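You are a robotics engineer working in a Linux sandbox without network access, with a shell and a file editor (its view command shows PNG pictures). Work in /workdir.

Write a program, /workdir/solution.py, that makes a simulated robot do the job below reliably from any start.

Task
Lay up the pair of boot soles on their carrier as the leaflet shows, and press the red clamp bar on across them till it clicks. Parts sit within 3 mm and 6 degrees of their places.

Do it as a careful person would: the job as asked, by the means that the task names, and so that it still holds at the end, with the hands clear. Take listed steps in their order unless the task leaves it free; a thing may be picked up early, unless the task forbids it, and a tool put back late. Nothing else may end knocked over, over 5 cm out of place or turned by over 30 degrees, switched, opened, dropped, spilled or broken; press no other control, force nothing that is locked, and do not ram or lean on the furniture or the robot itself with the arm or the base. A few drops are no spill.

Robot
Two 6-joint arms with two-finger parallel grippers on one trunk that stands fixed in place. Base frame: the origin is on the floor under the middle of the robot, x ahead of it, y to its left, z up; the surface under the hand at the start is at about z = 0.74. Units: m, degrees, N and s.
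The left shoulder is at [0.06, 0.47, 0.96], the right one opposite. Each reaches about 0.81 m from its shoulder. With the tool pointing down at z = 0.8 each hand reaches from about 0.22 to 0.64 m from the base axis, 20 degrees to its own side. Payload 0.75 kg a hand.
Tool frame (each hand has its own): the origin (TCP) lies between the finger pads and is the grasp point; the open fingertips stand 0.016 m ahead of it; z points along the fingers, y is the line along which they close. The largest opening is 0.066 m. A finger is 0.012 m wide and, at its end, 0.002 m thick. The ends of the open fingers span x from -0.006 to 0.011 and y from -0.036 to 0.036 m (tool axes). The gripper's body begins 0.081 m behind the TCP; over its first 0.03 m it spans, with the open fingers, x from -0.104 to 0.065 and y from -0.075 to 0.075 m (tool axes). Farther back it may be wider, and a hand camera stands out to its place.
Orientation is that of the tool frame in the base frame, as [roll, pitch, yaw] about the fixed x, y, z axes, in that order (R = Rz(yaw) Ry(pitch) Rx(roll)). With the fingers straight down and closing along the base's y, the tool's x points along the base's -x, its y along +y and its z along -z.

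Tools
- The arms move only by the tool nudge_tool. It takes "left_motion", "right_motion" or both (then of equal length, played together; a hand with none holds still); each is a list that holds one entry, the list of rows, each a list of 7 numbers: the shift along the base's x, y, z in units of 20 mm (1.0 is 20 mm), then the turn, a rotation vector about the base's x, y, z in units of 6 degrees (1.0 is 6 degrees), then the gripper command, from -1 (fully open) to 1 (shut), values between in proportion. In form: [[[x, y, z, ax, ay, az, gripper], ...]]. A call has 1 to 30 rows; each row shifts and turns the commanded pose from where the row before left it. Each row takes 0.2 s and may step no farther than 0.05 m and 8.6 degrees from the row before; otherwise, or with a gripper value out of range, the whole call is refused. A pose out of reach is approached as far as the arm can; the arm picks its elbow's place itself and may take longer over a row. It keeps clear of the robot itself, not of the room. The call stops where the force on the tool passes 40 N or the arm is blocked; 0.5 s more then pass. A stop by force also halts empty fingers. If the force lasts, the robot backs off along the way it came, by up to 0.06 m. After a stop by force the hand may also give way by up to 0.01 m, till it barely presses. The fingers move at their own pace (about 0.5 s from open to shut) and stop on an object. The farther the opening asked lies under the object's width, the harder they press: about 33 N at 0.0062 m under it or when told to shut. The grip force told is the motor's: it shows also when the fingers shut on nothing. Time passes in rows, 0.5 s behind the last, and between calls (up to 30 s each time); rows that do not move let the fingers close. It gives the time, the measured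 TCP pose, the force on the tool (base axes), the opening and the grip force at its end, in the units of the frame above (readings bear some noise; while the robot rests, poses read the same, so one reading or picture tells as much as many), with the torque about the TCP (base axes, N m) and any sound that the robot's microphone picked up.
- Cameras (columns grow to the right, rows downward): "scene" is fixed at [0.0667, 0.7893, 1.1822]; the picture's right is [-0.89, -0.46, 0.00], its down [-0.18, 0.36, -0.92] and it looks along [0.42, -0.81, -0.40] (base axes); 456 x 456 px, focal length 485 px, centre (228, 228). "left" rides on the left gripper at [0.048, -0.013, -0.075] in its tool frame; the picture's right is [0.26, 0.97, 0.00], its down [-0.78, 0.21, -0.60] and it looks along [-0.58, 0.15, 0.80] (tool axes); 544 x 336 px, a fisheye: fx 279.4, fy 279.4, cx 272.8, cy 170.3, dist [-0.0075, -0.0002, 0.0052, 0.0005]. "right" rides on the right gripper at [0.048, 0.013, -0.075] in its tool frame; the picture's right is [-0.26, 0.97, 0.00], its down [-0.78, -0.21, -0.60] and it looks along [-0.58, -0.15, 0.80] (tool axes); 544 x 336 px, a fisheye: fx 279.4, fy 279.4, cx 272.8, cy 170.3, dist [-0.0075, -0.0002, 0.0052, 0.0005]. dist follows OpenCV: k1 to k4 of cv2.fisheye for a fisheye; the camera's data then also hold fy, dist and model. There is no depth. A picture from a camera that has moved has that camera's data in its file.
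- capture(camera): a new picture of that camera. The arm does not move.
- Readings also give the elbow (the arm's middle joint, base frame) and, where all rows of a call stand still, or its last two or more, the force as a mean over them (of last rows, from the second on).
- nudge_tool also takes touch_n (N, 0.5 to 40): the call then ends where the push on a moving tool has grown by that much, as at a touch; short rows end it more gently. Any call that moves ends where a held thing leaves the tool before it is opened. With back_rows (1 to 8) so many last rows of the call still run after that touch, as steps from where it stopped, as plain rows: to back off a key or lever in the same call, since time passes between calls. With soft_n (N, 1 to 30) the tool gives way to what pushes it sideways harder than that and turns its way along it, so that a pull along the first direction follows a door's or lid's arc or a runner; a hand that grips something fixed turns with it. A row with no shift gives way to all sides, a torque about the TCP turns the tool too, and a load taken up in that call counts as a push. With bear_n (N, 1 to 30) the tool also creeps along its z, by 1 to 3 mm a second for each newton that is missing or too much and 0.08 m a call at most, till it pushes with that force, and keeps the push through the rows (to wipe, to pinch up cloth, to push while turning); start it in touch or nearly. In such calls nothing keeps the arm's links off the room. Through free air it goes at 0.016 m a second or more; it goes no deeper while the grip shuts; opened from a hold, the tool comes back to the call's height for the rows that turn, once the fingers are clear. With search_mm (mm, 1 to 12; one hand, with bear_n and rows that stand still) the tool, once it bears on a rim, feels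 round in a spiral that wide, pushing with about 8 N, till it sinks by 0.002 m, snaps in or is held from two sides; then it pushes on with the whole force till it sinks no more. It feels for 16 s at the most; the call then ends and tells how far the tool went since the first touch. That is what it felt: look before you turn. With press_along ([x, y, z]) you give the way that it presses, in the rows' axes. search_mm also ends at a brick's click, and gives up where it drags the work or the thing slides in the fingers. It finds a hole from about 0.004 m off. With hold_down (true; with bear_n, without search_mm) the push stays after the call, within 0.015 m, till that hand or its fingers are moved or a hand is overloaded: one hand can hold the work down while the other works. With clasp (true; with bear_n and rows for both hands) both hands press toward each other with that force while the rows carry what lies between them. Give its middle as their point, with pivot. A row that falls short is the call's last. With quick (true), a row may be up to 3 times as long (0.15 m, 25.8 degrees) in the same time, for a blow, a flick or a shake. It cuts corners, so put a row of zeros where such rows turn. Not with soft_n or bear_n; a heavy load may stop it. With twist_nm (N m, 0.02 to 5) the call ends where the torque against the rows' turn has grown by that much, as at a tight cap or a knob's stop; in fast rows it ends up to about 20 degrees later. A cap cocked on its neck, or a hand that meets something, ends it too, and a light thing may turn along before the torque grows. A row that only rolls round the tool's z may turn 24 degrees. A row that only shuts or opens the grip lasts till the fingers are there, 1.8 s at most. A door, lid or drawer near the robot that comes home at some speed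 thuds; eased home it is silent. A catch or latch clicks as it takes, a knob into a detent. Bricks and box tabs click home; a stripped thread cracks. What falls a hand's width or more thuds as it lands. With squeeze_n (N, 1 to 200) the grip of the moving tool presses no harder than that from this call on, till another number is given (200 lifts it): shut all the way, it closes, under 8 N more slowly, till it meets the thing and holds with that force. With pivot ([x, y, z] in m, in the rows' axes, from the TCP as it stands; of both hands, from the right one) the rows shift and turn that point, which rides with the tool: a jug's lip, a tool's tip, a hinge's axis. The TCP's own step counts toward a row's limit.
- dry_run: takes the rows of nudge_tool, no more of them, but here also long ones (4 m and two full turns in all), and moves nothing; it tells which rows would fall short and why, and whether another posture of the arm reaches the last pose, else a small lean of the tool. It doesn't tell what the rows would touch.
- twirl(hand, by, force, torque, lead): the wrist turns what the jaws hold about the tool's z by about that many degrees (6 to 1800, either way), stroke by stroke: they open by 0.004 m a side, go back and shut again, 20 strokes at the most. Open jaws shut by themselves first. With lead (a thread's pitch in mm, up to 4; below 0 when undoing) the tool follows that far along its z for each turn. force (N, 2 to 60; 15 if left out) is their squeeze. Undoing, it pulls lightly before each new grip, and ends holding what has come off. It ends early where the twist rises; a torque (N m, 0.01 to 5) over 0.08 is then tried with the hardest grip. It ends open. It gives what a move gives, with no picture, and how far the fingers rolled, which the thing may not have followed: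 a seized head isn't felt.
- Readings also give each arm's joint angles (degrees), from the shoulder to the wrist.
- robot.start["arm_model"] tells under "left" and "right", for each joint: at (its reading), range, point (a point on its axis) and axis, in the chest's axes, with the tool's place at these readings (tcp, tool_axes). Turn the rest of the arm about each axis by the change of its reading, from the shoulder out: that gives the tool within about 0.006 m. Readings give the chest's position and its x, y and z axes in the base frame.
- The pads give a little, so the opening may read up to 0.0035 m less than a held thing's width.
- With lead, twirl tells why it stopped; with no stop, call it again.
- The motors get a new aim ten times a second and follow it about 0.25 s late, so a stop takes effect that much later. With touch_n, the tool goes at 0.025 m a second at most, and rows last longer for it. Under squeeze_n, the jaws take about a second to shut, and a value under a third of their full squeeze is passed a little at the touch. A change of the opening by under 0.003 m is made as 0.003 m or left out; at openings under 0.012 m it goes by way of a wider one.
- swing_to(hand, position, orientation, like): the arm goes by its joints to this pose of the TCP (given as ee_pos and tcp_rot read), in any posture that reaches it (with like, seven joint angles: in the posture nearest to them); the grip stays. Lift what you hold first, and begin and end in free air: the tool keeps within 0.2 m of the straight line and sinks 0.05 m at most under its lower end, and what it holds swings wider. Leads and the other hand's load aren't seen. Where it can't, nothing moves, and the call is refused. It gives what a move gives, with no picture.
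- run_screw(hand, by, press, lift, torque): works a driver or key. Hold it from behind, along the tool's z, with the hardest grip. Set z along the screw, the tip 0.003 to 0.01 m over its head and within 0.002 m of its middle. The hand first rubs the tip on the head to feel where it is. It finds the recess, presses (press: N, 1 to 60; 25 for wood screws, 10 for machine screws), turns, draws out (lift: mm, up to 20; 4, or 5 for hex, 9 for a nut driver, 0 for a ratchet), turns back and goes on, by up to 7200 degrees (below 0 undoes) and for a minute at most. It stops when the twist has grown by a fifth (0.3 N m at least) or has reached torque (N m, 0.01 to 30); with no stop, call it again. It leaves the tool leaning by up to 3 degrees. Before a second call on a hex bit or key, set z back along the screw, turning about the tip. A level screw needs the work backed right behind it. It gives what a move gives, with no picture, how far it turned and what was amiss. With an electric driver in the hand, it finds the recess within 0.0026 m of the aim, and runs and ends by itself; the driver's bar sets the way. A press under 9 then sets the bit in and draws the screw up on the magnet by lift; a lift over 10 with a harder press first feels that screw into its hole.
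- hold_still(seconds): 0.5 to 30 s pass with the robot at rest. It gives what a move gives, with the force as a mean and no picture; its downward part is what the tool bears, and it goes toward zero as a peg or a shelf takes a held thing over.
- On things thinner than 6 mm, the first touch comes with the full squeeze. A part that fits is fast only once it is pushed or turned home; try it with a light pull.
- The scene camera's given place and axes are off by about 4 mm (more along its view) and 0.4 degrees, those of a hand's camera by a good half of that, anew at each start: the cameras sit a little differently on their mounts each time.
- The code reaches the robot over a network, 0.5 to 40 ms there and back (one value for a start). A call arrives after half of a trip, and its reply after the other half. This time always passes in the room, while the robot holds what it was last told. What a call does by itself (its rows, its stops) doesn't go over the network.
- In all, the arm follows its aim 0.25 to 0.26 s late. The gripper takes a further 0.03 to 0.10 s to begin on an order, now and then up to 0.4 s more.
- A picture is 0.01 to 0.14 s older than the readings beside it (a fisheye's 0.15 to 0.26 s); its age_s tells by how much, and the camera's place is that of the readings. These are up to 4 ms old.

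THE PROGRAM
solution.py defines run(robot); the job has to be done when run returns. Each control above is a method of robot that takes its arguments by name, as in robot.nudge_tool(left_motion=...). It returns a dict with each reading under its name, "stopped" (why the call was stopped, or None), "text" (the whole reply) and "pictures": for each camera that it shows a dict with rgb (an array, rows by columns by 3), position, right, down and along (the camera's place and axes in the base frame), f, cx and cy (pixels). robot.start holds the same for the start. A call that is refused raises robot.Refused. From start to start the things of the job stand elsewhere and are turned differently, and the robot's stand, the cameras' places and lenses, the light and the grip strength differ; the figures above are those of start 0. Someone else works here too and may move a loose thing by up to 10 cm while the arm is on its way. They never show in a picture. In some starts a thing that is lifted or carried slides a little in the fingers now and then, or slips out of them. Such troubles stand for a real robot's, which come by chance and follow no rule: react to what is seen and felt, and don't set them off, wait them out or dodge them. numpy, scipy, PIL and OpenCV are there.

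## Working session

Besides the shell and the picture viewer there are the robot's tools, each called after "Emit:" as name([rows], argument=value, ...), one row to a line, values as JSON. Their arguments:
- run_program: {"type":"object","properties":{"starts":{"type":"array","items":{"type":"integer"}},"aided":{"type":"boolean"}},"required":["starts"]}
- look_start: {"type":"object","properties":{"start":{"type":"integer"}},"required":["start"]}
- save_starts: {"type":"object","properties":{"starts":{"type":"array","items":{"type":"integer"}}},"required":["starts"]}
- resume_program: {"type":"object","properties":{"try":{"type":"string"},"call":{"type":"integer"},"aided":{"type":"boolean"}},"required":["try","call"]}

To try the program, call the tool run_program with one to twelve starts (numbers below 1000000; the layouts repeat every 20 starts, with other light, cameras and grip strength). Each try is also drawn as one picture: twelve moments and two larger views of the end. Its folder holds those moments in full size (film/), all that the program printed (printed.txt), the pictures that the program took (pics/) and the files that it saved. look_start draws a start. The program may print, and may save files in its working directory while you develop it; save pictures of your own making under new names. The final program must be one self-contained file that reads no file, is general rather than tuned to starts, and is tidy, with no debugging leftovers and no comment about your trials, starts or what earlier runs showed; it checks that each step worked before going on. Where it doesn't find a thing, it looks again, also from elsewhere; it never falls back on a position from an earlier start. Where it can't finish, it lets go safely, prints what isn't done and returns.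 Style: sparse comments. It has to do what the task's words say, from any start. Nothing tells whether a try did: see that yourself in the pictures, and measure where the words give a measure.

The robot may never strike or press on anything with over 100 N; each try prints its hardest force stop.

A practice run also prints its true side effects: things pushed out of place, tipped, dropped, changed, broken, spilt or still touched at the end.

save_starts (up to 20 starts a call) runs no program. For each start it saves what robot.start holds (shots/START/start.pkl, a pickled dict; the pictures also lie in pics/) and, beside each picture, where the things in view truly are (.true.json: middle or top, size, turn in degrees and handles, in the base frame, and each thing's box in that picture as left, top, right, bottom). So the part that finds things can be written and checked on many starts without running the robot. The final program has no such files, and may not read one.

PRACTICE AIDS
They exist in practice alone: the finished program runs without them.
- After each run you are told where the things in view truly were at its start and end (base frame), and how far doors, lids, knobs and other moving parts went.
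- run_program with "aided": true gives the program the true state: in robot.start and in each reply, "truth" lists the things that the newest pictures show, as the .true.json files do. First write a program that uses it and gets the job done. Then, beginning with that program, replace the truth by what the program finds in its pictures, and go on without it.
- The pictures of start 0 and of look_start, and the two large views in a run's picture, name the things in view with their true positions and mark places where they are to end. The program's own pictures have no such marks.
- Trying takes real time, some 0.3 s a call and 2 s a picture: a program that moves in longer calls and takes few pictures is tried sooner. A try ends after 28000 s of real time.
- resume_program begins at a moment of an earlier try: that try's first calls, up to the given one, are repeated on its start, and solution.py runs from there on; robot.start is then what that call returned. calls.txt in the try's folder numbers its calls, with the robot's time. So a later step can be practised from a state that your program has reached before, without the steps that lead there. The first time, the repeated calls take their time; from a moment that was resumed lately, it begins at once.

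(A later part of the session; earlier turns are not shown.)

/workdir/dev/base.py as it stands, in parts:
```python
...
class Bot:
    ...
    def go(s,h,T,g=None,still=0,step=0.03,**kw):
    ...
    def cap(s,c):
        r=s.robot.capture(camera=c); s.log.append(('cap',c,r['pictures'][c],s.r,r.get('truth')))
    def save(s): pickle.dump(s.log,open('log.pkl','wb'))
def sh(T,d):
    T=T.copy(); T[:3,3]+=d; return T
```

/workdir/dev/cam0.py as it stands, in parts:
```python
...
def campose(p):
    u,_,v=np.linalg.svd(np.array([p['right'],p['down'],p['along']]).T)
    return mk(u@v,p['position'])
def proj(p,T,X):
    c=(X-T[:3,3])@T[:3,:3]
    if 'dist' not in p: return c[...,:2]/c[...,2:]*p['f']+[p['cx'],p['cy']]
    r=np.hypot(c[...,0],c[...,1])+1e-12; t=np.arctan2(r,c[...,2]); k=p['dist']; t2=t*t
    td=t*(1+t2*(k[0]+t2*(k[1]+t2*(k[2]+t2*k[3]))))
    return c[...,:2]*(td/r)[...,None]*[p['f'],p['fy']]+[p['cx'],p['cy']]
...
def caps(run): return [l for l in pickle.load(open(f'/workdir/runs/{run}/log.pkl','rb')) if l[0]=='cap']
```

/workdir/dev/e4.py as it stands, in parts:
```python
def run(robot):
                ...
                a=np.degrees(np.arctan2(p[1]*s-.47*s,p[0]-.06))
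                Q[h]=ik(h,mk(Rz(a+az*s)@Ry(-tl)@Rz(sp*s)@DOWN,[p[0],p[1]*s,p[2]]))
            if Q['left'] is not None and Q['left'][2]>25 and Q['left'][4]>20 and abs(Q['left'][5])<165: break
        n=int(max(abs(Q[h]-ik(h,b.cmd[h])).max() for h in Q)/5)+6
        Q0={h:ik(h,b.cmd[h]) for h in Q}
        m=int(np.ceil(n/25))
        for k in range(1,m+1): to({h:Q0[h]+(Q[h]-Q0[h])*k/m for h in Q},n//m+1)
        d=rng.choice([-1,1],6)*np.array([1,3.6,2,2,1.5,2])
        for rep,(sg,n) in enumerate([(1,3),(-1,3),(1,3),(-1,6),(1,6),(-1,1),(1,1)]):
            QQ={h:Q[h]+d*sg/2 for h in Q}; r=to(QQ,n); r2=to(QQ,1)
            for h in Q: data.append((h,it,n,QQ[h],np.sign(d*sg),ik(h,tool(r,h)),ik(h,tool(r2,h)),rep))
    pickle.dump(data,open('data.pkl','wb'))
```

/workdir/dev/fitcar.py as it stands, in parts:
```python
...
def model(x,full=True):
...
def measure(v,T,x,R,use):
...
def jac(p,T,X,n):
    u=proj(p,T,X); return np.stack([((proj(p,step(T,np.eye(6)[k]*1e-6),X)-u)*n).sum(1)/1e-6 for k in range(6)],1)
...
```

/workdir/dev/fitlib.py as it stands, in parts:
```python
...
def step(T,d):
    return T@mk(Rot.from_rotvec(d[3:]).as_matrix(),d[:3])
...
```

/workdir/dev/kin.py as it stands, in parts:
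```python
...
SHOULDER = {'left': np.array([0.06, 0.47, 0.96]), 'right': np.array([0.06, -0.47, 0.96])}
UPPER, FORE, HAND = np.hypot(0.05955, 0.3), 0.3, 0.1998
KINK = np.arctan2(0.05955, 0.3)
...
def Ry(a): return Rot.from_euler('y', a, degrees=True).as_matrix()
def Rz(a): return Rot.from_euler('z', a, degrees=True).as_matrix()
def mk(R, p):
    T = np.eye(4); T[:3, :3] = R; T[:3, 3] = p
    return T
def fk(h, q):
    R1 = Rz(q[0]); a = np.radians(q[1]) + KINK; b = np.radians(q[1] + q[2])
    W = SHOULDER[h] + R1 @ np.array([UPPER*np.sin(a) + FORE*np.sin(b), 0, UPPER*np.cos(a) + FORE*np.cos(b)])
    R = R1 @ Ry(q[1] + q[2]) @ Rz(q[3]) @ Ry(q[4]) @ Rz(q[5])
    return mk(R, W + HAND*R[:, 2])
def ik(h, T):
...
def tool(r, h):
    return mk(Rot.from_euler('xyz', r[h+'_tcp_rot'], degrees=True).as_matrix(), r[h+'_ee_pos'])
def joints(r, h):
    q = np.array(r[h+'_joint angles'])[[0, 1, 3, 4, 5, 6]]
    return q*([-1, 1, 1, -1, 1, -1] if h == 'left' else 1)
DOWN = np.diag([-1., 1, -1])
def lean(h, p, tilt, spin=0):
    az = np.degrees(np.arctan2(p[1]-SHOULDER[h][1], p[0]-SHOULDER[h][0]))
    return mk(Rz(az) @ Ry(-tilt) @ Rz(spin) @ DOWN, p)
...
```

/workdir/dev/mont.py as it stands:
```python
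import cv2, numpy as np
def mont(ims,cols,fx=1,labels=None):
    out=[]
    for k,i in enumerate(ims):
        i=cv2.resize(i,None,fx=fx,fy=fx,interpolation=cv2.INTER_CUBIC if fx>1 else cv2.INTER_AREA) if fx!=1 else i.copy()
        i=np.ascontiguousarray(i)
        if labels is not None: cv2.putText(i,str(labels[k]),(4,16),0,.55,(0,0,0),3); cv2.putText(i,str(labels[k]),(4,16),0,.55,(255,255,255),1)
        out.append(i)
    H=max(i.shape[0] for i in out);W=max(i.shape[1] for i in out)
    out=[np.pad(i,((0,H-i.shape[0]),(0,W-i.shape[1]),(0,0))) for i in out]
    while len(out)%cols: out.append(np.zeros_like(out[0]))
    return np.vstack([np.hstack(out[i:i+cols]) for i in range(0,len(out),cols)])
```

```bash
cd /workdir; sed -i 's/(-1,1),(1,1)\]/(-1,2),(1,2)]/; s/,r\[.text.\]\[-200:\])/)/' dev/e4.py; cat dev/kin.py dev/base.py dev/e4.py > solution.py
```

```text
(no output)
```

Emit:
run_program(starts=[0,3], aided=true)

```text
start 0: the program ran to its end; ended at 298 s after 220 calls; force stops 0; side effects: none; picture: runs/007_start0/film.png
truly, at the start (base frame, m): sole carrier middle [0.488, 0.0, 0.769], turned -90.0 degrees; heel counter middle [0.35, 0.213, 0.775], turned 71.0 degrees; toe guard middle [0.613, 0.208, 0.766], turned -90.0 degrees; heel cushion middle [0.442, 0.195, 0.754], turned -113.0 degrees; nylon shank middle [0.478, 0.278, 0.754], turned -90.0 degrees; forefoot pad middle [0.533, 0.2, 0.754], turned -90.0 degrees; left insole middle [0.48, -0.39, 0.763], turned -87.0 degrees; heel counter middle [0.334, -0.235, 0.775], turned -85.0 degrees; toe guard middle [0.617, -0.225, 0.766], turned -69.0 degrees; heel cushion middle [0.438, -0.243, 0.754], turned 78.0 degrees; nylon shank middle [0.392, -0.327, 0.754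], turned -104.0 degrees; forefoot pad middle [0.515, -0.208, 0.754], turned -87.0 degrees; right insole middle [0.487, 0.379, 0.763], turned -90.0 degrees; clamp bar middle [0.485, -0.462, 0.756], turned -177.0 degrees; sole parts board middle [0.477, -0.32, 0.75], turned -87.0 degrees; sole parts board middle [0.488, 0.29, 0.75], turned -90.0 degrees
truly, at the end (base frame, m): sole carrier middle [0.488, 0.0, 0.769], turned -90.0 degrees; heel counter middle [0.35, 0.213, 0.775], turned 71.0 degrees; toe guard middle [0.613, 0.208, 0.766], turned -90.0 degrees; heel cushion middle [0.442, 0.195, 0.754], turned -113.0 degrees; nylon shank middle [0.478, 0.278, 0.754], turned -90.0 degrees; forefoot pad middle [0.533, 0.2, 0.754], turned -90.0 degrees; left insole middle [0.48, -0.39, 0.763], turned -87.0 degrees; heel counter middle [0.334, -0.235, 0.775], turned -85.0 degrees; toe guard middle [0.617, -0.225, 0.766], turned -69.0 degrees; heel cushion middle [0.438, -0.243, 0.754], turned 78.0 degrees; nylon shank middle [0.392, -0.327, 0.754], turned -104.0 degrees; forefoot pad middle [0.515, -0.208, 0.754], turned -87.0 degrees; right insole middle [0.487, 0.379, 0.763], turned -90.0 degrees; clamp bar middle [0.485, -0.462, 0.756], turned -177.0 degrees; sole parts board middle [0.477, -0.32, 0.75], turned -87.0 degrees; sole parts board middle [0.488, 0.29, 0.75], turned -90.0 degrees
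1.5 None [-0.327  2.206 -0.24   0.267  0.535 -0.384]
2.8 None [ 0.241  2.124 -0.115 -0.071  0.391  0.502]

start 3: the program ran to its end; ended at 304 s after 220 calls; force stops 0; side effects: none; picture: runs/007_start3/film.png
truly, at the start (base frame, m): sole carrier middle [0.488, 0.1, 0.769], turned -90.0 degrees; heel counter middle [0.342, 0.3, 0.775], turned -149.0 degrees; toe guard middle [0.632, 0.324, 0.766], turned -73.0 degrees; heel cushion middle [0.449, 0.28, 0.754], turned 79.0 degrees; nylon shank middle [0.494, 0.377, 0.754], turned 117.0 degrees; forefoot pad middle [0.533, 0.3, 0.754], turned -90.0 degrees; left insole middle [0.487, -0.279, 0.763], turned -90.0 degrees; heel counter middle [0.377, -0.15, 0.775], turned -178.0 degrees; toe guard middle [0.613, -0.108, 0.766], turned -90.0 degrees; heel cushion middle [0.43, -0.077, 0.754], turned -42.0 degrees; nylon shank middle [0.652, -0.22, 0.754], turned 172.0 degrees; forefoot pad middle [0.533, -0.1, 0.754], turned -90.0 degrees; right insole middle [0.487, 0.479, 0.763], turned -90.0 degrees; clamp bar middle [0.5, -0.363, 0.756], turned -1.0 degrees; sole parts board middle [0.488, -0.21, 0.75], turned -90.0 degrees; sole parts board middle [0.488, 0.39, 0.75], turned -90.0 degrees
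truly, at the end (base frame, m): sole carrier middle [0.488, 0.1, 0.769], turned -90.0 degrees; heel counter middle [0.342, 0.3, 0.775], turned -149.0 degrees; toe guard middle [0.632, 0.324, 0.766], turned -73.0 degrees; heel cushion middle [0.449, 0.28, 0.754], turned 79.0 degrees; nylon shank middle [0.494, 0.377, 0.754], turned 117.0 degrees; forefoot pad middle [0.533, 0.3, 0.754], turned -90.0 degrees; left insole middle [0.487, -0.279, 0.763], turned -90.0 degrees; heel counter middle [0.377, -0.15, 0.775], turned -178.0 degrees; toe guard middle [0.613, -0.108, 0.766], turned -90.0 degrees; heel cushion middle [0.43, -0.077, 0.754], turned -42.0 degrees; nylon shank middle [0.652, -0.22, 0.754], turned 172.0 degrees; forefoot pad middle [0.533, -0.1, 0.754], turned -90.0 degrees; right insole middle [0.487, 0.479, 0.763], turned -90.0 degrees; clamp bar middle [0.5, -0.363, 0.756], turned -1.0 degrees; sole parts board middle [0.488, -0.21, 0.75], turned -90.0 degrees; sole parts board middle [0.488, 0.39, 0.75], turned -90.0 degrees
1.4 None [ 0.172  0.072 -0.167 -0.084  0.495 -0.115]
3.0 None [ 0.308  2.171 -0.327 -0.136  0.356  0.203]
```

```bash
cd /workdir; cat > dev/t.py <<'E'
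exec(open('/workdir/dev/cam0.py').read())
def frames(h,q):
    R1=Rz(q[0]); a=np.radians(q[1])+KINK; b=np.radians(q[1]+q[2])
    E=R1@[UPPER*np.sin(a),0,UPPER*np.cos(a)]; R3=R1@Ry(q[1]+q[2]); W=E+FORE*R3[:,2]; R4=R3@Rz(q[3]); R=R4@Ry(q[4])@Rz(q[5])
    O=np.array([[0,0,0],[0,0,0],E,W,W,W]); A=np.array([[0,0,1],R1[:,1],R1[:,1],R3[:,2],R4[:,1],R[:,2]])
    return O,A,E,W,R
def grav(h,q):
    O,A,E,W,R=frames(h,q); tau=np.zeros(6)
    for m,P,k in [(.79,E*.68,2),(.85,E*.38+W*.62,3),(.9,W+R@[-.012,0,.075],6)]:
        tau[:k]+=(np.cross(P-O[:k],[0,0,-9.81*m])*A[:k]).sum(1)
    return tau
for run in ['007_start0','007_start3']:
    D=pickle.load(open(f'runs/{run}/data.pkl','rb'))
    for h in ['left','right']:
        d=[x for x in D if x[0]==h]; q=np.array([x[3] for x in d]); s=np.array([x[4] for x in d]); m1=np.array([x[5] for x in d]); m2=np.array([x[6] for x in d]); rep=np.array([x[7] for x in d]); n=np.array([x[2] for x in d])
        tau=np.array([grav(h,a) for a in m2]); print(run,h,'creep',np.sqrt(((m2-m1)**2).mean(0)).round(3),'n-eff',[((m2-q)*s)[(n==k)&(rep>0)].mean(0).round(2).tolist() for k in (2,3,6)])
        for j in range(6):
            k=rep>0; A=np.c_[np.ones(len(q)),tau[:,j],s[:,j],s[:,j]*abs(tau[:,j])][k]; y=(m2-q)[k,j]
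            if j==0: A=A[:,[0,2]]
            c=np.linalg.lstsq(A,y,rcond=None)[0]; r=(y-A@c).reshape(14,6); 
            print('  ',j,c.round(3),'rms %.3f'%r.std(),'repeat %.3f'%np.sqrt(np.mean([r[:,0::2].var(1,ddof=1),r[:,1::2].var(1,ddof=1)])),'tau',tau[:,j].min().round(2),tau[:,j].max().round(2))
        P=np.array([fk(h,a)[:3,3] for a in m2])[rep>0].reshape(14,6,3)*1000; print('   xyz repeat',np.sqrt(np.mean([P[:,0::2].var(1,ddof=1),P[:,1::2].var(1,ddof=1)],axis=(0,1))))
E
python3 dev/t.py
```

```text
007_start0 left creep [0.04  0.132 0.249 0.099 0.14  0.101] n-eff [[-0.11, -1.12, -0.34, -0.11, -0.15, -0.21], [-0.1, -1.13, -0.33, -0.16, -0.09, -0.22], [-0.11, -1.12, -0.33, -0.14, -0.2, -0.22]]
   0 [ 0.025 -0.108] rms 0.087 repeat 0.074 tau 0.0 0.0
   1 [-0.066  0.165 -0.579 -0.067] rms 0.140 repeat 0.115 tau 3.87 10.55
   2 [ 0.408 -0.014 -0.864  0.133] rms 0.264 repeat 0.281 tau 3.4 4.48
   3 [-0.002  0.912 -0.076 -0.706] rms 0.195 repeat 0.184 tau -0.11 0.21
   4 [ 0.075  0.436 -0.12  -0.165] rms 0.228 repeat 0.230 tau -0.14 0.42
   5 [-0.04  -2.668 -0.229  0.893] rms 0.245 repeat 0.254 tau -0.04 0.06
   xyz repeat [0.4497 0.3922 0.6963]
007_start0 right creep [0.04  0.096 0.164 0.115 0.124 0.118] n-eff [[-0.14, -1.08, -0.2, -0.11, -0.19, -0.23], [-0.14, -1.0, -0.31, -0.15, -0.2, -0.26], [-0.12, -1.04, -0.18, -0.12, -0.11, -0.28]]
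   0 [ 0.078 -0.132] rms 0.113 repeat 0.082 tau 0.0 0.0
   1 [ 0.018  0.165 -0.383 -0.081] rms 0.219 repeat 0.229 tau 3.85 10.55
   2 [ 0.312 -0.031 -1.061  0.208] rms 0.382 repeat 0.370 tau 3.41 4.48
   3 [-0.009  1.456 -0.052 -0.827] rms 0.225 repeat 0.182 tau -0.2 0.11
   4 [ 0.147  0.143 -0.09  -0.555] rms 0.311 repeat 0.303 tau -0.14 0.42
   5 [ 0.087 -2.599 -0.214 -2.501] rms 0.277 repeat 0.208 tau -0.06 0.04
   xyz repeat [0.4041 0.465  0.7117]
007_start3 left creep [0.039 0.105 0.115 0.094 0.106 0.108] n-eff [[-0.1, -1.21, -0.19, -0.13, -0.2, -0.11], [-0.11, -1.09, -0.31, -0.12, -0.18, -0.26], [-0.07, -1.11, -0.33, -0.15, -0.09, -0.17]]
   0 [ 0.018 -0.092] rms 0.119 repeat 0.104 tau 0.0 0.0
   1 [-0.152  0.174 -0.603 -0.066] rms 0.260 repeat 0.245 tau 3.86 10.57
   2 [-0.426  0.198 -0.98   0.176] rms 0.484 repeat 0.489 tau 3.41 4.48
   3 [ 0.026  1.766 -0.138  0.229] rms 0.242 repeat 0.191 tau -0.11 0.21
   4 [ 0.078  0.3   -0.099 -0.382] rms 0.321 repeat 0.310 tau -0.14 0.42
   5 [-0.066 -4.995 -0.168 -0.199] rms 0.296 repeat 0.220 tau -0.04 0.06
   xyz repeat [0.7577 0.7664 1.0179]
007_start3 right creep [0.041 0.096 0.141 0.113 0.117 0.097] n-eff [[-0.15, -1.06, -0.23, -0.15, -0.11, -0.29], [-0.18, -1.11, -0.39, -0.15, -0.05, -0.22], [-0.15, -1.09, -0.22, -0.07, -0.1, -0.17]]
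   0 [ 0.082 -0.158] rms 0.136 repeat 0.122 tau 0.0 0.0
   1 [-0.297  0.208 -0.4   -0.085] rms 0.254 repeat 0.232 tau 3.86 10.55
   2 [ 1.591 -0.377 -1.362  0.271] rms 0.660 repeat 0.456 tau 3.4 4.48
   3 [-0.078  1.286 -0.133  0.225] rms 0.216 repeat 0.207 tau -0.2 0.11
   4 [ 0.241 -0.242 -0.052 -0.263] rms 0.379 repeat 0.309 tau -0.14 0.42
   5 [ 0.11  -1.298 -0.253  1.556] rms 0.293 repeat 0.256 tau -0.06 0.04
   xyz repeat [0.8475 0.8529 0.8998]
```

```bash
cd /workdir; cat > dev/t.py <<'E'
exec(open('/workdir/dev/cam0.py').read())
def MOUNT(h):
    s=1 if h=='left' else -1
    return mk(Rz(-15*s)@Ry(-36.6)@Rz(90),[0.048,-0.0128*s,-0.075])
L=caps('004_start0')
p=L[3][2]; print({k:p[k] for k in p if k!='rgb'}); print(L[3][3]['left_ee_pos'],L[3][3]['left_tcp_rot'],L[3][3]['left_elbow'])
def dif(A,B): return np.r_[(A[:3,3]-B[:3,3])*1000,Rot.from_matrix(A[:3,:3]@B[:3,:3].T).as_rotvec(degrees=True)]
a=[];b=[];c=[];e=[]
for l in L:
    h=l[1]
    if h=='scene': continue
    Tc=campose(l[2])@np.linalg.inv(MOUNT(h)); Tt=tool(l[3],h); Tj=fk(h,joints(l[3],h))
    a.append(dif(Tc,Tt)); b.append(dif(Tc,Tj)); c.append(dif(Tt,Tj))
    q=ik(h,Tc); aa=np.radians(q[1])+KINK; E=SHOULDER[h]+Rz(q[0])@[UPPER*np.sin(aa),0,UPPER*np.cos(aa)]; e.append((E-l[3][h+'_elbow'])*1000)
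for n,x in (('cam-tool',a),('cam-joint',b),('tool-joint',c),('elbow',e)): print(n,np.mean(x,0).round(2),np.std(x,0).round(2))
E
python3 dev/t.py
```

```text
{'position': array([0.3439, 0.0323, 0.9375]), 'right': array([-0.1627,  0.9773,  0.1356]), 'down': array([0.8516, 0.0697, 0.5194]), 'along': array([ 0.4982,  0.1999, -0.8437]), 'f': 279.4, 'cx': 272.8, 'cy': 170.3, 'fy': 279.4, 'dist': array([-0.0075, -0.0002,  0.0052,  0.0005]), 'model': 'fisheye', 'age_s': 0.175}
[0.3847, 0.0498, 0.8598] [173.7, -6.7, 175.3] [0.2239, 0.259, 1.108]
cam-tool [-0.27  0.29 -0.39  0.01  0.03  0.  ] [0.26 0.33 0.39 0.06 0.04 0.14]
cam-joint [-0.26  0.29 -0.35  0.    0.01  0.03] [0.32 0.42 0.46 0.07 0.06 0.11]
tool-joint [ 0.01  0.01  0.04 -0.01 -0.01  0.02] [0.25 0.29 0.31 0.05 0.06 0.06]
elbow [-0.08  0.07  0.09] [0.31 0.34 0.31]
```

```bash
cd /workdir; cat >> dev/t.py <<'E'
for h in ['left','right']:
    X=np.array([dif(np.linalg.inv(tool(l[3],h))@campose(l[2]),MOUNT(h)) for l in L if l[1]==h]); print(h,X.mean(0).round(3),X.std(0).round(3))
for run in ['007_start0','007_start3']:
    D=pickle.load(open(f'runs/{run}/data.pkl','rb'))
    for h in ['left','right']:
        d=[x for x in D if x[0]==h]
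        X=np.array([dif(fk(h,x[6]),fk(h,x[5])) for x in d]); print(run,h,'creep',X.std(0).round(3),(abs(X).max(1)<1e-6).mean())
    for x in d[14:28]: print(x[2],dif(fk(h,x[5]),fk(h,x[3])).round(2),dif(fk(h,x[6]),fk(h,x[5])).round(2),x[3][2].round(0))
E
python3 dev/t.py | tail -n +7
```

```text
left [ 0.013  0.209  0.486 -0.011 -0.007  0.094] [0.388 0.408 0.235 0.049 0.046 0.035]
right [-0.198  0.25  -0.199 -0.007  0.018 -0.229] [0.353 0.287 0.18  0.049 0.04  0.034]
007_start0 left creep [0.592 0.347 0.889 0.095 0.144 0.075] 0.0
007_start0 right creep [0.383 0.343 0.658 0.098 0.106 0.086] 0.0
3 [-3.74  1.44 -7.54 -0.14  1.37  0.55] [ 0.3  -0.1   0.1  -0.01 -0.1  -0.1 ] 46.0
3 [ -0.97  -2.09 -27.16  -0.84   2.33  -0.68] [-0.3  0.1  0.2 -0.   0.   0.1] 48.0
3 [-4.14  0.94 -7.64  0.09  1.55  0.55] [ 0.3  0.   0.   0.  -0.  -0.1] 46.0
6 [ -1.07  -1.89 -27.46  -1.02   2.64  -0.49] [-0.2  0.   0.5  0.  -0.  -0. ] 48.0
6 [-3.14  1.84 -6.94  0.07  1.45  0.55] [ 0.1 -0.1  0.  -0.   0.  -0. ] 46.0
2 [ -1.37  -2.39 -27.46  -0.7    2.92  -0.58] [-0.6  -0.2   0.2  -0.09  0.11 -0.  ] 48.0
2 [-3.44  0.84 -6.24 -0.17  1.08  0.26] [ 0.1  -0.2  -0.1  -0.11 -0.09  0.  ] 46.0
3 [ -3.18   0.22 -28.12  -1.25   2.94   0.36] [ 0.2   0.4   0.5   0.02 -0.1   0.  ] 50.0
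3 [ 0.2  -1.62 -1.74 -0.13  0.4  -0.52] [-0.4   0.2  -1.1  -0.02  0.1   0.2 ] 52.0
3 [ -2.28   0.02 -28.72  -1.08   3.07   0.53] [ 0.2  0.   0.5  0.  -0.   0. ] 50.0
6 [-0.7  -1.02 -3.24 -0.    0.73 -0.56] [-0.1 -0.1 -0.4  0.  -0.   0. ] 52.0
6 [ -3.08   0.22 -28.32  -1.02   3.29   0.42] [ 0.1  -0.2   0.9   0.02 -0.1  -0.  ] 50.0
2 [-0.7  -0.42 -2.84  0.02  0.63 -0.56] [-0.2   0.   -1.3  -0.1  -0.02  0.02] 52.0
2 [ -3.08   0.02 -28.32  -0.96   3.     0.22] [-0.    0.2   0.5   0.12 -0.08 -0.02] 50.0
007_start3 left creep [0.414 0.305 0.743 0.075 0.13  0.079] 0.01020408163265306
007_start3 right creep [0.457 0.334 0.629 0.1   0.12  0.078] 0.0
3 [-5.04  2.04 -9.24 -0.12  1.47  0.35] [ 0.7  -0.5   0.   -0.12 -0.19  0.01] 46.0
3 [ -0.47  -1.59 -29.16  -0.91   2.83  -0.39] [-0.5   0.1   0.5   0.01  0.1  -0.  ] 48.0
3 [-4.84  0.64 -8.84 -0.12  1.47  0.55] [ 0.4 -0.1 -0.  -0.   0.  -0.1] 46.0
6 [  0.13  -2.89 -26.86  -0.83   2.53  -0.68] [-1.3   0.    0.3   0.02  0.2   0.1 ] 48.0
6 [-4.74  0.54 -8.04 -0.32  1.5   0.45] [ 1.    0.1   0.2  -0.01 -0.1  -0.1 ] 46.0
2 [ -1.97  -2.29 -26.66  -0.75   2.32  -0.58] [-0.4   0.1  -0.1   0.01  0.1  -0.  ] 48.0
2 [-3.64  2.04 -7.14 -0.24  1.39  0.65] [ 0.2   0.    0.1  -0.01 -0.1   0.  ] 46.0
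3 [ -3.88   0.12 -28.72  -1.18   3.06   0.54] [-0.1   0.5   0.7   0.1   0.02 -0.12] 50.0
3 [-0.1  -0.22 -1.74 -0.03  0.42 -0.54] [ 0.   -0.1  -0.4  -0.1  -0.02  0.02] 52.0
3 [ -2.68   1.62 -29.12  -1.21   3.25   0.45] [ 0.   0.   0.5  0.  -0.   0. ] 50.0
6 [-1.4  -0.02 -2.34  0.09  0.34 -0.46] [-0.3  -0.2  -0.8  -0.1  -0.02  0.02] 52.0
6 [ -3.58  -0.08 -28.22  -1.29   3.14   0.56] [ 0.3   0.2   0.6   0.12 -0.08 -0.12] 50.0
2 [ 1.2  -1.12 -2.94  0.26  0.48 -0.4 ] [ 0.1   0.   -0.8  -0.02  0.1  -0.  ] 52.0
2 [ -3.98  -1.68 -30.32  -1.21   3.25   0.45] [ 0.4   0.2   1.4   0.21 -0.06 -0.03] 50.0
```

```bash
cd /workdir; cat > dev/e5.py <<'E'
def run(robot):
    np.set_printoptions(precision=3,suppress=True,linewidth=200)
    b=Bot(robot); h='left'
    T=lean(h,[.46,.15,.92],10)
    r=robot.swing_to(hand=h,position=[float(v) for v in T[:3,3]],orientation=[float(v) for v in Rot.from_matrix(T[:3,:3]).as_euler('xyz',degrees=True)]); b.cmd[h]=T
    def to(q,n,still=0):
        q0=ik(h,b.cmd[h]); rows=[]
        for k in range(1,n+1):
            T=fk(h,q0+(q-q0)*k/n); C=b.cmd[h]
            rows.append([float(x) for x in [*((T[:3,3]-C[:3,3])/.02),*(Rot.from_matrix(T[:3,:3]@C[:3,:3].T).as_rotvec(degrees=True)/6),-1]]); b.cmd[h]=T
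        b.r=robot.nudge_tool(left_motion=[rows+[[0,0,0,0,0,0,-1]]*still]); b.r.pop('truth',None)
    T=mk(Ry(-15)@DOWN,[.45,.07,.825]); q=ik(h,T); b.go(h,sh(T,[0,0,.03]))
    to(q,3)
    for k in range(8): b.cap(h); to(q,1)
    d=np.array([.6,3.6,1.5,1.,1.2,1.])
    for k in range(8): to(q-d,2); to(q,3,3); b.cap(h)
    for k in range(8): to(q-d,2); to(q,10,3); b.cap(h)
    for k in range(12): q[0]+=.03; to(q,1,2); b.cap(h)
    for k in range(12): q[4]+=.06; to(q,1,2); b.cap(h)
    b.save()
E
cat dev/kin.py dev/base.py dev/e5.py > solution.py
```

```text
(no output)
```

Emit:
run_program(starts=[0])

```text
start 0: the program ran to its end; ended at 91 s after 115 calls; force stops 0; side effects: none; picture: runs/008_start0/film.png
truly, at the start (base frame, m): sole carrier middle [0.488, 0.0, 0.769], turned -90.0 degrees; heel counter middle [0.35, 0.213, 0.775], turned 71.0 degrees; toe guard middle [0.613, 0.208, 0.766], turned -90.0 degrees; heel cushion middle [0.442, 0.195, 0.754], turned -113.0 degrees; nylon shank middle [0.478, 0.278, 0.754], turned -90.0 degrees; forefoot pad middle [0.533, 0.2, 0.754], turned -90.0 degrees; left insole middle [0.48, -0.39, 0.763], turned -87.0 degrees; heel counter middle [0.334, -0.235, 0.775], turned -85.0 degrees; toe guard middle [0.617, -0.225, 0.766], turned -69.0 degrees; heel cushion middle [0.438, -0.243, 0.754], turned 78.0 degrees; nylon shank middle [0.392, -0.327, 0.754], turned -104.0 degrees; forefoot pad middle [0.515, -0.208, 0.754], turned -87.0 degrees; right insole middle [0.487, 0.379, 0.763], turned -90.0 degrees; clamp bar middle [0.485, -0.462, 0.756], turned -177.0 degrees; sole parts board middle [0.477, -0.32, 0.75], turned -87.0 degrees; sole parts board middle [0.488, 0.29, 0.75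], turned -90.0 degrees
truly, at the end (base frame, m): sole carrier middle [0.488, 0.0, 0.769], turned -90.0 degrees; heel counter middle [0.35, 0.213, 0.775], turned 71.0 degrees; toe guard middle [0.613, 0.208, 0.766], turned -90.0 degrees; heel cushion middle [0.442, 0.195, 0.754], turned -113.0 degrees; nylon shank middle [0.478, 0.278, 0.754], turned -90.0 degrees; forefoot pad middle [0.533, 0.2, 0.754], turned -90.0 degrees; left insole middle [0.48, -0.39, 0.763], turned -87.0 degrees; heel counter middle [0.334, -0.235, 0.775], turned -85.0 degrees; toe guard middle [0.617, -0.225, 0.766], turned -69.0 degrees; heel cushion middle [0.438, -0.243, 0.754], turned 78.0 degrees; nylon shank middle [0.392, -0.327, 0.754], turned -104.0 degrees; forefoot pad middle [0.515, -0.208, 0.754], turned -87.0 degrees; right insole middle [0.487, 0.379, 0.763], turned -90.0 degrees; clamp bar middle [0.485, -0.462, 0.756], turned -177.0 degrees; sole parts board middle [0.488, 0.29, 0.75], turned -90.0 degrees; sole parts board middle [0.477, -0.32, 0.75], turned -87.0 degrees
go left [0.45  0.07  0.855] err [-3.4  5.5 -8.2] q [-49.5  41.1  69.7  12.6  61.5 -54.5] dq [ 0.22  0.26  0.98 -0.41  0.17  0.56] [-3.8, 3.3, 0.0]  3.1
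```

```bash
cd /workdir; cat > dev/t.py <<'E'
__name__='x'
exec(open('/workdir/dev/fitcar.py').read())
x,Ts=pickle.load(open('dev/car.pkl','rb'))
import glob
L=caps(sorted(glob.glob('runs/*_start0'))[-1][5:]); X,N,pol,nm=model(x); use=['circ','slot','trap','rim','heel','toe']
def dif(A,B): return np.r_[(A[:3,3]-B[:3,3])*1000,Rot.from_matrix(A[:3,:3]@B[:3,:3].T).as_rotvec(degrees=True)]
def MOUNT(h):
    s=1 if h=='left' else -1
    return mk(Rz(-15*s)@Ry(-36.6)@Rz(90),[0.048,-0.0128*s,-0.075])
Mi=np.linalg.inv(MOUNT('left')); z=np.array([0.527, 0.784, -1.11, -0.303, 2.082, 0.42])
for v,l in enumerate(L):
    p=l[2]; T=fk('left',ik('left',campose(p)@Mi)+z)@MOUNT('left') if v==0 else T
    for R in [10,8,6,4,3,2,2,2] if v==0 else [5,4,3,2,2]:
        i,uv,n,tot=measure(v,T,x,R,use); r=((uv-proj(p,T,X[i]))*n).sum(1); J=jac(p,T,X[i],n); w=1/(1+(r/(R/3))**2)
        T=step(T,np.linalg.solve((J.T*w)@J+np.diag([1e4]*3+[1e3]*3),(J.T*w)@r))
    cur=(T@Mi,campose(p)@Mi,tool(l[3],'left'))
    if v==0: ref=cur
    print(v,np.median(abs(r)).round(2),*[dif(a,b).round(2)[:k] for a,b,k in zip(cur,ref,(6,6,3))])
E
python3 dev/t.py
```

```text
0 0.1 [0. 0. 0. 0. 0. 0.] [0. 0. 0. 0. 0. 0.] [0. 0. 0.]
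1 0.09 [-0.33  0.27 -3.12 -0.   -0.01 -0.06] [-0.33  0.39 -1.43  0.03  0.04 -0.03] [-0.4  0.1 -0.9]
2 0.09 [-0.53  0.4  -3.89  0.08  0.05 -0.07] [-0.46  0.42 -1.86  0.06  0.07 -0.04] [-0.3  0.2 -1.7]
3 0.09 [-0.59  0.45 -4.11  0.09  0.06 -0.07] [-0.65  0.51 -1.85  0.06  0.06 -0.05] [-0.4  0.2 -1.9]
4 0.09 [-0.69  0.5  -4.34  0.09  0.07 -0.09] [-0.76  0.52 -2.06  0.08  0.07 -0.05] [-0.5  0.2 -2.1]
5 0.1 [-0.79  0.51 -4.51  0.13  0.08 -0.09] [-0.77  0.53 -2.27  0.1   0.08 -0.06] [-0.6  0.3 -2.3]
6 0.09 [-0.84  0.54 -4.75  0.14  0.11 -0.08] [-0.8   0.47 -2.5   0.13  0.11 -0.05] [-0.6  0.4 -2.5]
7 0.09 [-0.95  0.58 -4.93  0.16  0.11 -0.09] [-0.81  0.48 -2.7   0.14  0.12 -0.06] [-0.7  0.4 -2.7]
8 0.79 [ 1.02 -2.95 -3.57  1.74  0.31 -0.49] [-0.66 -2.59 -0.83 -0.45 -0.15  0.07] [-0.3 -2.8 -0.8]
9 0.56 [-0.05 -4.16 -4.69  2.01 -0.82 -1.13] [-0.26 -3.34 -1.59 -0.47 -0.28  0.22] [ 0.  -3.4 -1.3]
10 0.44 [-1.17 -3.23 -5.02  1.51 -1.03 -0.18] [-1.06 -2.34 -1.   -0.49 -0.01  0.33] [-0.9 -2.4 -0.7]
11 0.1 [-1.25 -0.06 -6.28  0.02  0.1  -0.16] [-1.19  0.1  -4.12  0.04  0.11 -0.13] [-0.9 -0.2 -3.9]
12 0.18 [-1.39 -1.88 -4.75  0.39  0.09  0.02] [-1.64 -1.36 -2.28 -0.22  0.29  0.15] [-1.1 -1.5 -2.2]
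13 0.09 [-0.58 -1.2  -3.67 -0.38 -0.14 -0.06] [-0.78 -1.04 -1.47 -0.39 -0.1  -0.02] [-0.3 -1.5 -1.5]
14 0.09 [-0.94 -1.95 -3.04 -0.68  0.05  0.09] [-1.01 -1.96 -0.54 -0.67  0.08  0.13] [-0.8 -2.2 -0.6]
15 0.09 [-0.86 -2.18 -3.62 -0.31  0.    0.13] [-0.96 -2.19 -1.61 -0.34  0.03  0.15] [-1.  -2.4 -1.3]
16 0.08 [-0.54 -0.56 -3.28 -0.27 -0.14  0.22] [-0.54 -0.7  -1.04 -0.27 -0.11  0.25] [-0.2 -1.  -0.9]
17 0.11 [-0.47 -0.27 -3.51 -0.25 -0.14  0.08] [-0.41 -0.18 -1.24 -0.26 -0.11  0.09] [-0.4 -0.6 -1. ]
18 0.1 [-2.6   0.01 -5.08 -0.03  0.14  0.08] [-2.6  -0.02 -2.8  -0.05  0.16  0.12] [-2.3 -0.3 -2.7]
19 0.48 [-1.29 -2.42 -4.35  1.4  -0.74 -0.08] [-1.53 -1.38 -0.44 -0.36  0.05  0.35] [-1.3 -1.6 -0.4]
20 0.42 [-2.   -2.63 -4.81  1.2  -0.89 -0.13] [-1.94 -1.76 -0.91 -0.61  0.06  0.33] [-1.9 -1.9 -0.6]
21 0.37 [-1.77 -2.56 -5.24  1.39 -0.68 -0.18] [-2.04 -1.52 -1.38 -0.38  0.17  0.25] [-1.6 -1.8 -1.4]
22 0.4 [-1.87 -1.46 -4.75  1.46 -0.97 -0.34] [-1.98 -0.35 -0.82 -0.33 -0.13  0.08] [-1.6 -0.6 -0.9]
23 0.39 [-2.29 -2.25 -5.43  1.46 -0.76 -0.33] [-2.54 -1.34 -1.48 -0.26  0.11  0.12] [-2.2 -1.7 -1.4]
24 0.43 [-2.39 -2.08 -5.62  1.54 -0.61 -0.27] [-2.69 -0.97 -1.92 -0.21  0.15  0.13] [-2.3 -1.4 -1.8]
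25 0.33 [-1.79 -0.79 -5.43  1.06 -0.27 -0.1 ] [-1.86 -0.06 -2.47 -0.13  0.21  0.16] [-1.4 -0.3 -2.1]
26 0.1 [-2.01  0.26 -4.94 -0.09  0.22  0.13] [-2.    0.3  -2.8  -0.08  0.25  0.16] [-1.5 -0.1 -2.5]
27 0.09 [-2.12  0.52 -5.3  -0.05  0.24  0.12] [-2.05  0.55 -3.05 -0.05  0.29  0.17] [-1.8  0.3 -2.9]
28 0.1 [-1.62  1.31 -5.58  0.04  0.29  0.08] [-1.56  1.27 -3.36  0.02  0.32  0.13] [-1.5  1.  -3.4]
29 0.1 [-1.66  1.55 -5.9   0.07  0.33  0.11] [-1.6   1.52 -3.68  0.06  0.34  0.14] [-1.5  1.2 -3.6]
30 0.1 [-1.69  1.71 -6.13  0.12  0.35  0.11] [-1.62  1.66 -3.9   0.09  0.37  0.15] [-1.6  1.4 -3.9]
31 0.09 [-1.69  1.9  -6.38  0.13  0.37  0.11] [-1.64  1.9  -4.2   0.11  0.38  0.17] [-1.5  1.7 -4.1]
32 0.1 [-1.27  2.51 -6.57  0.18  0.39  0.09] [-1.14  2.63 -4.51  0.17  0.39  0.13] [-0.9  2.4 -4.3]
33 0.1 [-1.29  2.64 -6.78  0.22  0.42  0.1 ] [-1.17  2.76 -4.73  0.19  0.41  0.14] [-0.9  2.5 -4.5]
34 0.11 [-1.3   2.81 -7.02  0.25  0.45  0.11] [-1.2   2.9  -4.95  0.22  0.44  0.15] [-1.   2.7 -4.8]
35 0.1 [-1.34  2.95 -7.23  0.28  0.47  0.12] [-1.23  2.85 -4.97  0.25  0.46  0.17] [-1.3  2.6 -5. ]
36 0.1 [-1.41  3.14 -7.49  0.3   0.48  0.12] [-1.35  2.98 -5.19  0.27  0.48  0.17] [-1.4  2.8 -5.2]
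37 0.1 [-0.92  3.88 -7.74  0.34  0.52  0.14] [-1.    3.84 -5.72  0.32  0.53  0.18] [-0.8  3.6 -5.3]
38 0.09 [-1.05  4.07 -8.02  0.39  0.54  0.15] [-1.13  4.09 -6.05  0.36  0.56  0.19] [-0.9  3.8 -5.6]
39 0.1 [-1.1   4.33 -8.38  0.41  0.57  0.15] [-1.37  4.33 -6.18  0.39  0.59  0.2 ] [-1.   4.1 -6. ]
40 0.09 [-0.88  4.98 -8.69  0.48  0.47  0.56] [-0.56  5.13 -6.65  0.42  0.48  0.61] [-0.5  5.  -6.4]
41 0.1 [-1.05  5.24 -9.05  0.5   0.49  0.54] [-0.78  5.27 -6.87  0.46  0.51  0.61] [-0.7  5.2 -6.7]
42 0.1 [-1.19  5.38 -9.27  0.56  0.53  0.56] [-0.91  5.5  -7.19  0.49  0.53  0.6 ] [-1.1  5.2 -7.2]
43 0.09 [-2.07  7.26 -9.4   1.12  0.78  0.62] [-2.08  7.37 -7.22  1.07  0.78  0.66] [-1.8  7.3 -7. ]
44 0.11 [-2.01  7.1  -9.33  1.11  0.76  0.6 ] [-1.96  7.26 -7.2   1.06  0.76  0.65] [-1.7  7.1 -6.9]
45 0.1 [-2.    7.07 -9.37  1.12  0.75  0.6 ] [-1.96  7.16 -7.2   1.07  0.76  0.64] [-1.7  7.1 -6.9]
46 0.09 [-2.06  7.09 -9.47  1.12  0.76  0.59] [-2.06  7.17 -7.3   1.09  0.76  0.63] [-1.8  7.1 -7. ]
47 0.1 [-2.09  7.1  -9.57  1.14  0.76  0.58] [-2.07  7.18 -7.4   1.1   0.77  0.63] [-1.8  7.1 -7.1]
```

```bash
cd /workdir; cat > dev/e5.py <<'E'
import time
def run(robot):
    np.set_printoptions(precision=2,suppress=True,linewidth=200)
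    b=Bot(robot); h='left'; t0=time.time()
    T=lean(h,[.46,.15,.92],10)
    r=robot.swing_to(hand=h,position=[float(v) for v in T[:3,3]],orientation=[float(v) for v in Rot.from_matrix(T[:3,:3]).as_euler('xyz',degrees=True)]); b.cmd[h]=T
    def to(q,n,still=0):
        q0=ik(h,b.cmd[h]); rows=[]
        for k in range(1,n+1):
            T=fk(h,q0+(q-q0)*k/n); C=b.cmd[h]
            rows.append([float(x) for x in [*((T[:3,3]-C[:3,3])/.02),*(Rot.from_matrix(T[:3,:3]@C[:3,:3].T).as_rotvec(degrees=True)/6),-1]]); b.cmd[h]=T
        b.r=robot.nudge_tool(left_motion=[rows+[[0,0,0,0,0,0,-1]]*still]); b.r.pop('truth',None)
    def show(tag):
        M=tool(b.r,h); print(tag,b.r['clock'],(M[:3,3]-T[:3,3])*1000,ik(h,M)-q)
    T=mk(Ry(-15)@DOWN,[.45,.07,.835]); q=ik(h,T); b.go(h,sh(T,[0,0,.03]))
    d=np.array([.8,3.6,1.5,1.5,1.5,1.5])
    for sg in (1,-1):
        to(q-d*sg,2); to(q,3); show('arr')
        for s in [.5,1,2,4,8,16,30,30]:
            b.r=robot.hold_still(seconds=s); show('hold')
    to(q-d,2); to(q,3); show('arr')
    for k in range(10): to(q,1,k and 9); show('rows')
    to(q-d,2); to(q,3); show('arr')
    for k in range(4): time.sleep(5); to(q,1); show('sleep')
    print(time.time()-t0)
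E
cat dev/kin.py dev/base.py dev/e5.py > solution.py
```

```text
(no output)
```

Emit:
run_program(starts=[0])

```text
start 0: the program ran to its end; ended at 249 s after 40 calls; force stops 0; side effects: none; picture: runs/009_start0/film.png
truly, at the start (base frame, m): sole carrier middle [0.488, 0.0, 0.769], turned -90.0 degrees; heel counter middle [0.35, 0.213, 0.775], turned 71.0 degrees; toe guard middle [0.613, 0.208, 0.766], turned -90.0 degrees; heel cushion middle [0.442, 0.195, 0.754], turned -113.0 degrees; nylon shank middle [0.478, 0.278, 0.754], turned -90.0 degrees; forefoot pad middle [0.533, 0.2, 0.754], turned -90.0 degrees; left insole middle [0.48, -0.39, 0.763], turned -87.0 degrees; heel counter middle [0.334, -0.235, 0.775], turned -85.0 degrees; toe guard middle [0.617, -0.225, 0.766], turned -69.0 degrees; heel cushion middle [0.438, -0.243, 0.754], turned 78.0 degrees; nylon shank middle [0.392, -0.327, 0.754], turned -104.0 degrees; forefoot pad middle [0.515, -0.208, 0.754], turned -87.0 degrees; right insole middle [0.487, 0.379, 0.763], turned -90.0 degrees; clamp bar middle [0.485, -0.462, 0.756], turned -177.0 degrees; sole parts board middle [0.477, -0.32, 0.75], turned -87.0 degrees; sole parts board middle [0.488, 0.29, 0.75], turned -90.0 degrees
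truly, at the end (base frame, m): sole carrier middle [0.488, 0.0, 0.769], turned -90.0 degrees; heel counter middle [0.35, 0.213, 0.775], turned 71.0 degrees; toe guard middle [0.613, 0.208, 0.766], turned -90.0 degrees; heel cushion middle [0.442, 0.195, 0.754], turned -113.0 degrees; nylon shank middle [0.478, 0.278, 0.754], turned -90.0 degrees; forefoot pad middle [0.533, 0.2, 0.754], turned -90.0 degrees; left insole middle [0.48, -0.39, 0.763], turned -87.0 degrees; heel counter middle [0.334, -0.235, 0.775], turned -85.0 degrees; toe guard middle [0.617, -0.225, 0.766], turned -69.0 degrees; heel cushion middle [0.438, -0.243, 0.754], turned 78.0 degrees; nylon shank middle [0.392, -0.327, 0.754], turned -104.0 degrees; forefoot pad middle [0.515, -0.208, 0.754], turned -87.0 degrees; right insole middle [0.487, 0.379, 0.763], turned -90.0 degrees; clamp bar middle [0.485, -0.462, 0.756], turned -177.0 degrees; sole parts board middle [0.488, 0.29, 0.75], turned -90.0 degrees; sole parts board middle [0.477, -0.32, 0.75], turned -87.0 degrees
go left [0.45 0.07 0.86] err [-3.7  5.4 -7.4] q [-49.6  40.1  69.2  12.4  62.7 -54.1] dq [ 0.18  0.04  1.22 -0.37  0.01  0.5 ] [-4.0, 3.2, -0.2]  3.0
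arr 5.0 [-1.9  0.  -2.4] [-0.09 -0.    0.46 -0.15 -0.36 -0.29]
hold 6.0 [-2.1  0.7 -3.5] [-0.05  0.05  0.58 -0.16 -0.39 -0.28]
hold 7.5 [-2.   1.1 -4. ] [-0.01  0.13  0.5  -0.2  -0.27 -0.23]
hold 10.1 [-2.5  1.7 -4.7] [-0.04  0.09  0.73 -0.1  -0.36 -0.34]
hold 14.6 [-2.4  2.1 -6.2] [ 0.01  0.24  0.73 -0.14 -0.4  -0.21]
hold 23.1 [-3.   2.7 -7.7] [ 0.    0.29  0.93 -0.13 -0.5  -0.26]
hold 39.6 [-2.9  3.2 -9.9] [ 0.03  0.55  0.88 -0.09 -0.51 -0.2 ]
hold 70.1 [ -3.3   3.8 -12. ] [ 0.02  0.74  0.95 -0.02 -0.54 -0.3 ]
hold 100.6 [ -3.3   4.  -12.7] [ 0.05  0.84  0.88 -0.06 -0.46 -0.16]
arr 102.7 [ -8.   10.7 -32.6] [ 0.01  2.75  1.21  0.23 -0.03 -0.05]
hold 103.7 [ -7.6  10.5 -32. ] [ 0.03  2.68  1.23  0.26 -0.12 -0.04]
hold 105.2 [ -7.2   9.7 -31. ] [ 0.    2.66  1.06  0.26 -0.07 -0.04]
hold 107.7 [ -7.    8.7 -29.6] [-0.03  2.58  0.94  0.21 -0.07 -0.11]
hold 112.2 [ -6.3   7.7 -27.7] [-0.05  2.46  0.8   0.24 -0.08 -0.1 ]
hold 120.7 [ -5.6   6.5 -24.9] [-0.06  2.23  0.67  0.19 -0.1  -0.02]
hold 137.2 [ -4.9   5.3 -21.2] [-0.08  1.85  0.66  0.17 -0.19 -0.06]
hold 167.7 [ -4.3   4.3 -17.5] [-0.11  1.49  0.62  0.23 -0.2  -0.15]
hold 198.2 [ -4.2   3.8 -15.6] [-0.12  1.28  0.64  0.18 -0.21 -0.19]
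arr 200.4 [-1.1 -1.8 -2. ] [-0.11  0.27 -0.13 -0.29 -0.16  0.01]
rows 201.1 [-1.2 -1.5 -2.5] [-0.12  0.29 -0.07 -0.23 -0.18  0.06]
rows 203.6 [-1.6 -0.9 -3.3] [-0.13  0.36 -0.05 -0.18 -0.04  0.  ]
rows 206.1 [-2.  -0.4 -4.1] [-0.13  0.38  0.05 -0.19 -0.02 -0.01]
rows 208.6 [-1.8  0.3 -5.1] [-0.08  0.44  0.15 -0.11 -0.1  -0.04]
rows 211.2 [-2.1  0.4 -5.6] [-0.1   0.52  0.08 -0.14  0.02 -0.04]
rows 213.7 [-2.2  0.7 -6.1] [-0.09  0.5   0.22 -0.12 -0.09 -0.06]
rows 216.2 [-2.4  1.  -6.6] [-0.07  0.55  0.22 -0.17 -0.02  0.06]
rows 218.7 [-2.5  1.2 -7. ] [-0.09  0.59  0.21 -0.09  0.02 -0.  ]
rows 221.2 [-2.5  1.5 -7.3] [-0.04  0.61  0.23 -0.19  0.04  0.09]
rows 223.7 [-2.6  1.7 -7.6] [-0.06  0.65  0.22 -0.12  0.1   0.03]
arr 225.7 [-0.9 -2.  -2.9] [-0.14  0.47 -0.32 -0.2  -0.06 -0.16]
sleep 231.4 [-1.7 -0.3 -5.8] [-0.1   0.57  0.05 -0.15 -0.19 -0.14]
sleep 237.2 [-2.   0.7 -7. ] [-0.08  0.62  0.18 -0.1  -0.16 -0.18]
sleep 242.9 [-1.9  1.  -8.1] [-0.04  0.77  0.11 -0.12 -0.1  -0.15]
sleep 248.6 [-2.2  1.2 -9.3] [-0.07  0.85  0.22 -0.04 -0.21 -0.16]
275.2983009815216
```

```bash
cd /workdir; head -22 runs/009_start0/printed.txt
```

```text
go left [0.45 0.07 0.86] err [-3.7  5.4 -7.4] q [-49.6  40.1  69.2  12.4  62.7 -54.1] dq [ 0.18  0.04  1.22 -0.37  0.01  0.5 ] [-4.0, 3.2, -0.2]  3.0
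arr 5.0 [-1.9  0.  -2.4] [-0.09 -0.    0.46 -0.15 -0.36 -0.29]
hold 6.0 [-2.1  0.7 -3.5] [-0.05  0.05  0.58 -0.16 -0.39 -0.28]
hold 7.5 [-2.   1.1 -4. ] [-0.01  0.13  0.5  -0.2  -0.27 -0.23]
hold 10.1 [-2.5  1.7 -4.7] [-0.04  0.09  0.73 -0.1  -0.36 -0.34]
hold 14.6 [-2.4  2.1 -6.2] [ 0.01  0.24  0.73 -0.14 -0.4  -0.21]
hold 23.1 [-3.   2.7 -7.7] [ 0.    0.29  0.93 -0.13 -0.5  -0.26]
hold 39.6 [-2.9  3.2 -9.9] [ 0.03  0.55  0.88 -0.09 -0.51 -0.2 ]
hold 70.1 [ -3.3   3.8 -12. ] [ 0.02  0.74  0.95 -0.02 -0.54 -0.3 ]
hold 100.6 [ -3.3   4.  -12.7] [ 0.05  0.84  0.88 -0.06 -0.46 -0.16]
arr 102.7 [ -8.   10.7 -32.6] [ 0.01  2.75  1.21  0.23 -0.03 -0.05]
hold 103.7 [ -7.6  10.5 -32. ] [ 0.03  2.68  1.23  0.26 -0.12 -0.04]
hold 105.2 [ -7.2   9.7 -31. ] [ 0.    2.66  1.06  0.26 -0.07 -0.04]
hold 107.7 [ -7.    8.7 -29.6] [-0.03  2.58  0.94  0.21 -0.07 -0.11]
hold 112.2 [ -6.3   7.7 -27.7] [-0.05  2.46  0.8   0.24 -0.08 -0.1 ]
hold 120.7 [ -5.6   6.5 -24.9] [-0.06  2.23  0.67  0.19 -0.1  -0.02]
hold 137.2 [ -4.9   5.3 -21.2] [-0.08  1.85  0.66  0.17 -0.19 -0.06]
hold 167.7 [ -4.3   4.3 -17.5] [-0.11  1.49  0.62  0.23 -0.2  -0.15]
hold 198.2 [ -4.2   3.8 -15.6] [-0.12  1.28  0.64  0.18 -0.21 -0.19]
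arr 200.4 [-1.1 -1.8 -2. ] [-0.11  0.27 -0.13 -0.29 -0.16  0.01]
rows 201.1 [-1.2 -1.5 -2.5] [-0.12  0.29 -0.07 -0.23 -0.18  0.06]
rows 203.6 [-1.6 -0.9 -3.3] [-0.13  0.36 -0.05 -0.18 -0.04  0.  ]
```

```bash
cd /workdir; cat > dev/t.py <<'E'
exec(open('/workdir/dev/cam0.py').read())
def dif(A,B): return np.r_[(A[:3,3]-B[:3,3])*1000,Rot.from_matrix(A[:3,:3]@B[:3,:3].T).as_rotvec(degrees=True)]
def MOUNT(h):
    s=1 if h=='left' else -1
    return mk(Rz(-15*s)@Ry(-36.6)@Rz(90),[0.048,-0.0128*s,-0.075])
S=[pickle.load(open(f'shots/{k}/start.pkl','rb')) for k in range(20)]
for h in ['left','right']:
    X=np.array([dif(np.linalg.inv(tool(s,h))@campose(s['pictures'][h]),MOUNT(h)) for s in S]); print(h,X.mean(0).round(3),X.std(0).round(3))
    e=[]
    for s in S:
        q=ik(h,tool(s,h)); aa=np.radians(q[1])+KINK; E=SHOULDER[h]+Rz(q[0])@[UPPER*np.sin(aa),0,UPPER*np.cos(aa)]; e.append(np.r_[(E-s[h+'_elbow'])*1000,q-joints(s,h)])
    print(np.mean(e,0).round(3),np.std(e,0).round(3))
E
python3 dev/t.py
```

```text
left [-0.313  0.183  0.65  -0.015 -0.041  0.149] [0.361 0.388 0.162 0.052 0.044 0.05 ]
[-0.15  -0.002  0.006 -0.002 -0.028  0.019  0.042 -0.026 -0.039] [0.399 0.306 0.344 0.026 0.049 0.07  0.038 0.051 0.052]
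right [-0.375 -0.159 -0.226 -0.001 -0.043 -0.171] [0.578 0.448 0.159 0.046 0.055 0.054]
[-0.017  0.     0.076  0.    -0.008 -0.01  -0.033 -0.023  0.044] [0.373 0.285 0.289 0.031 0.034 0.055 0.032 0.06  0.039]
```

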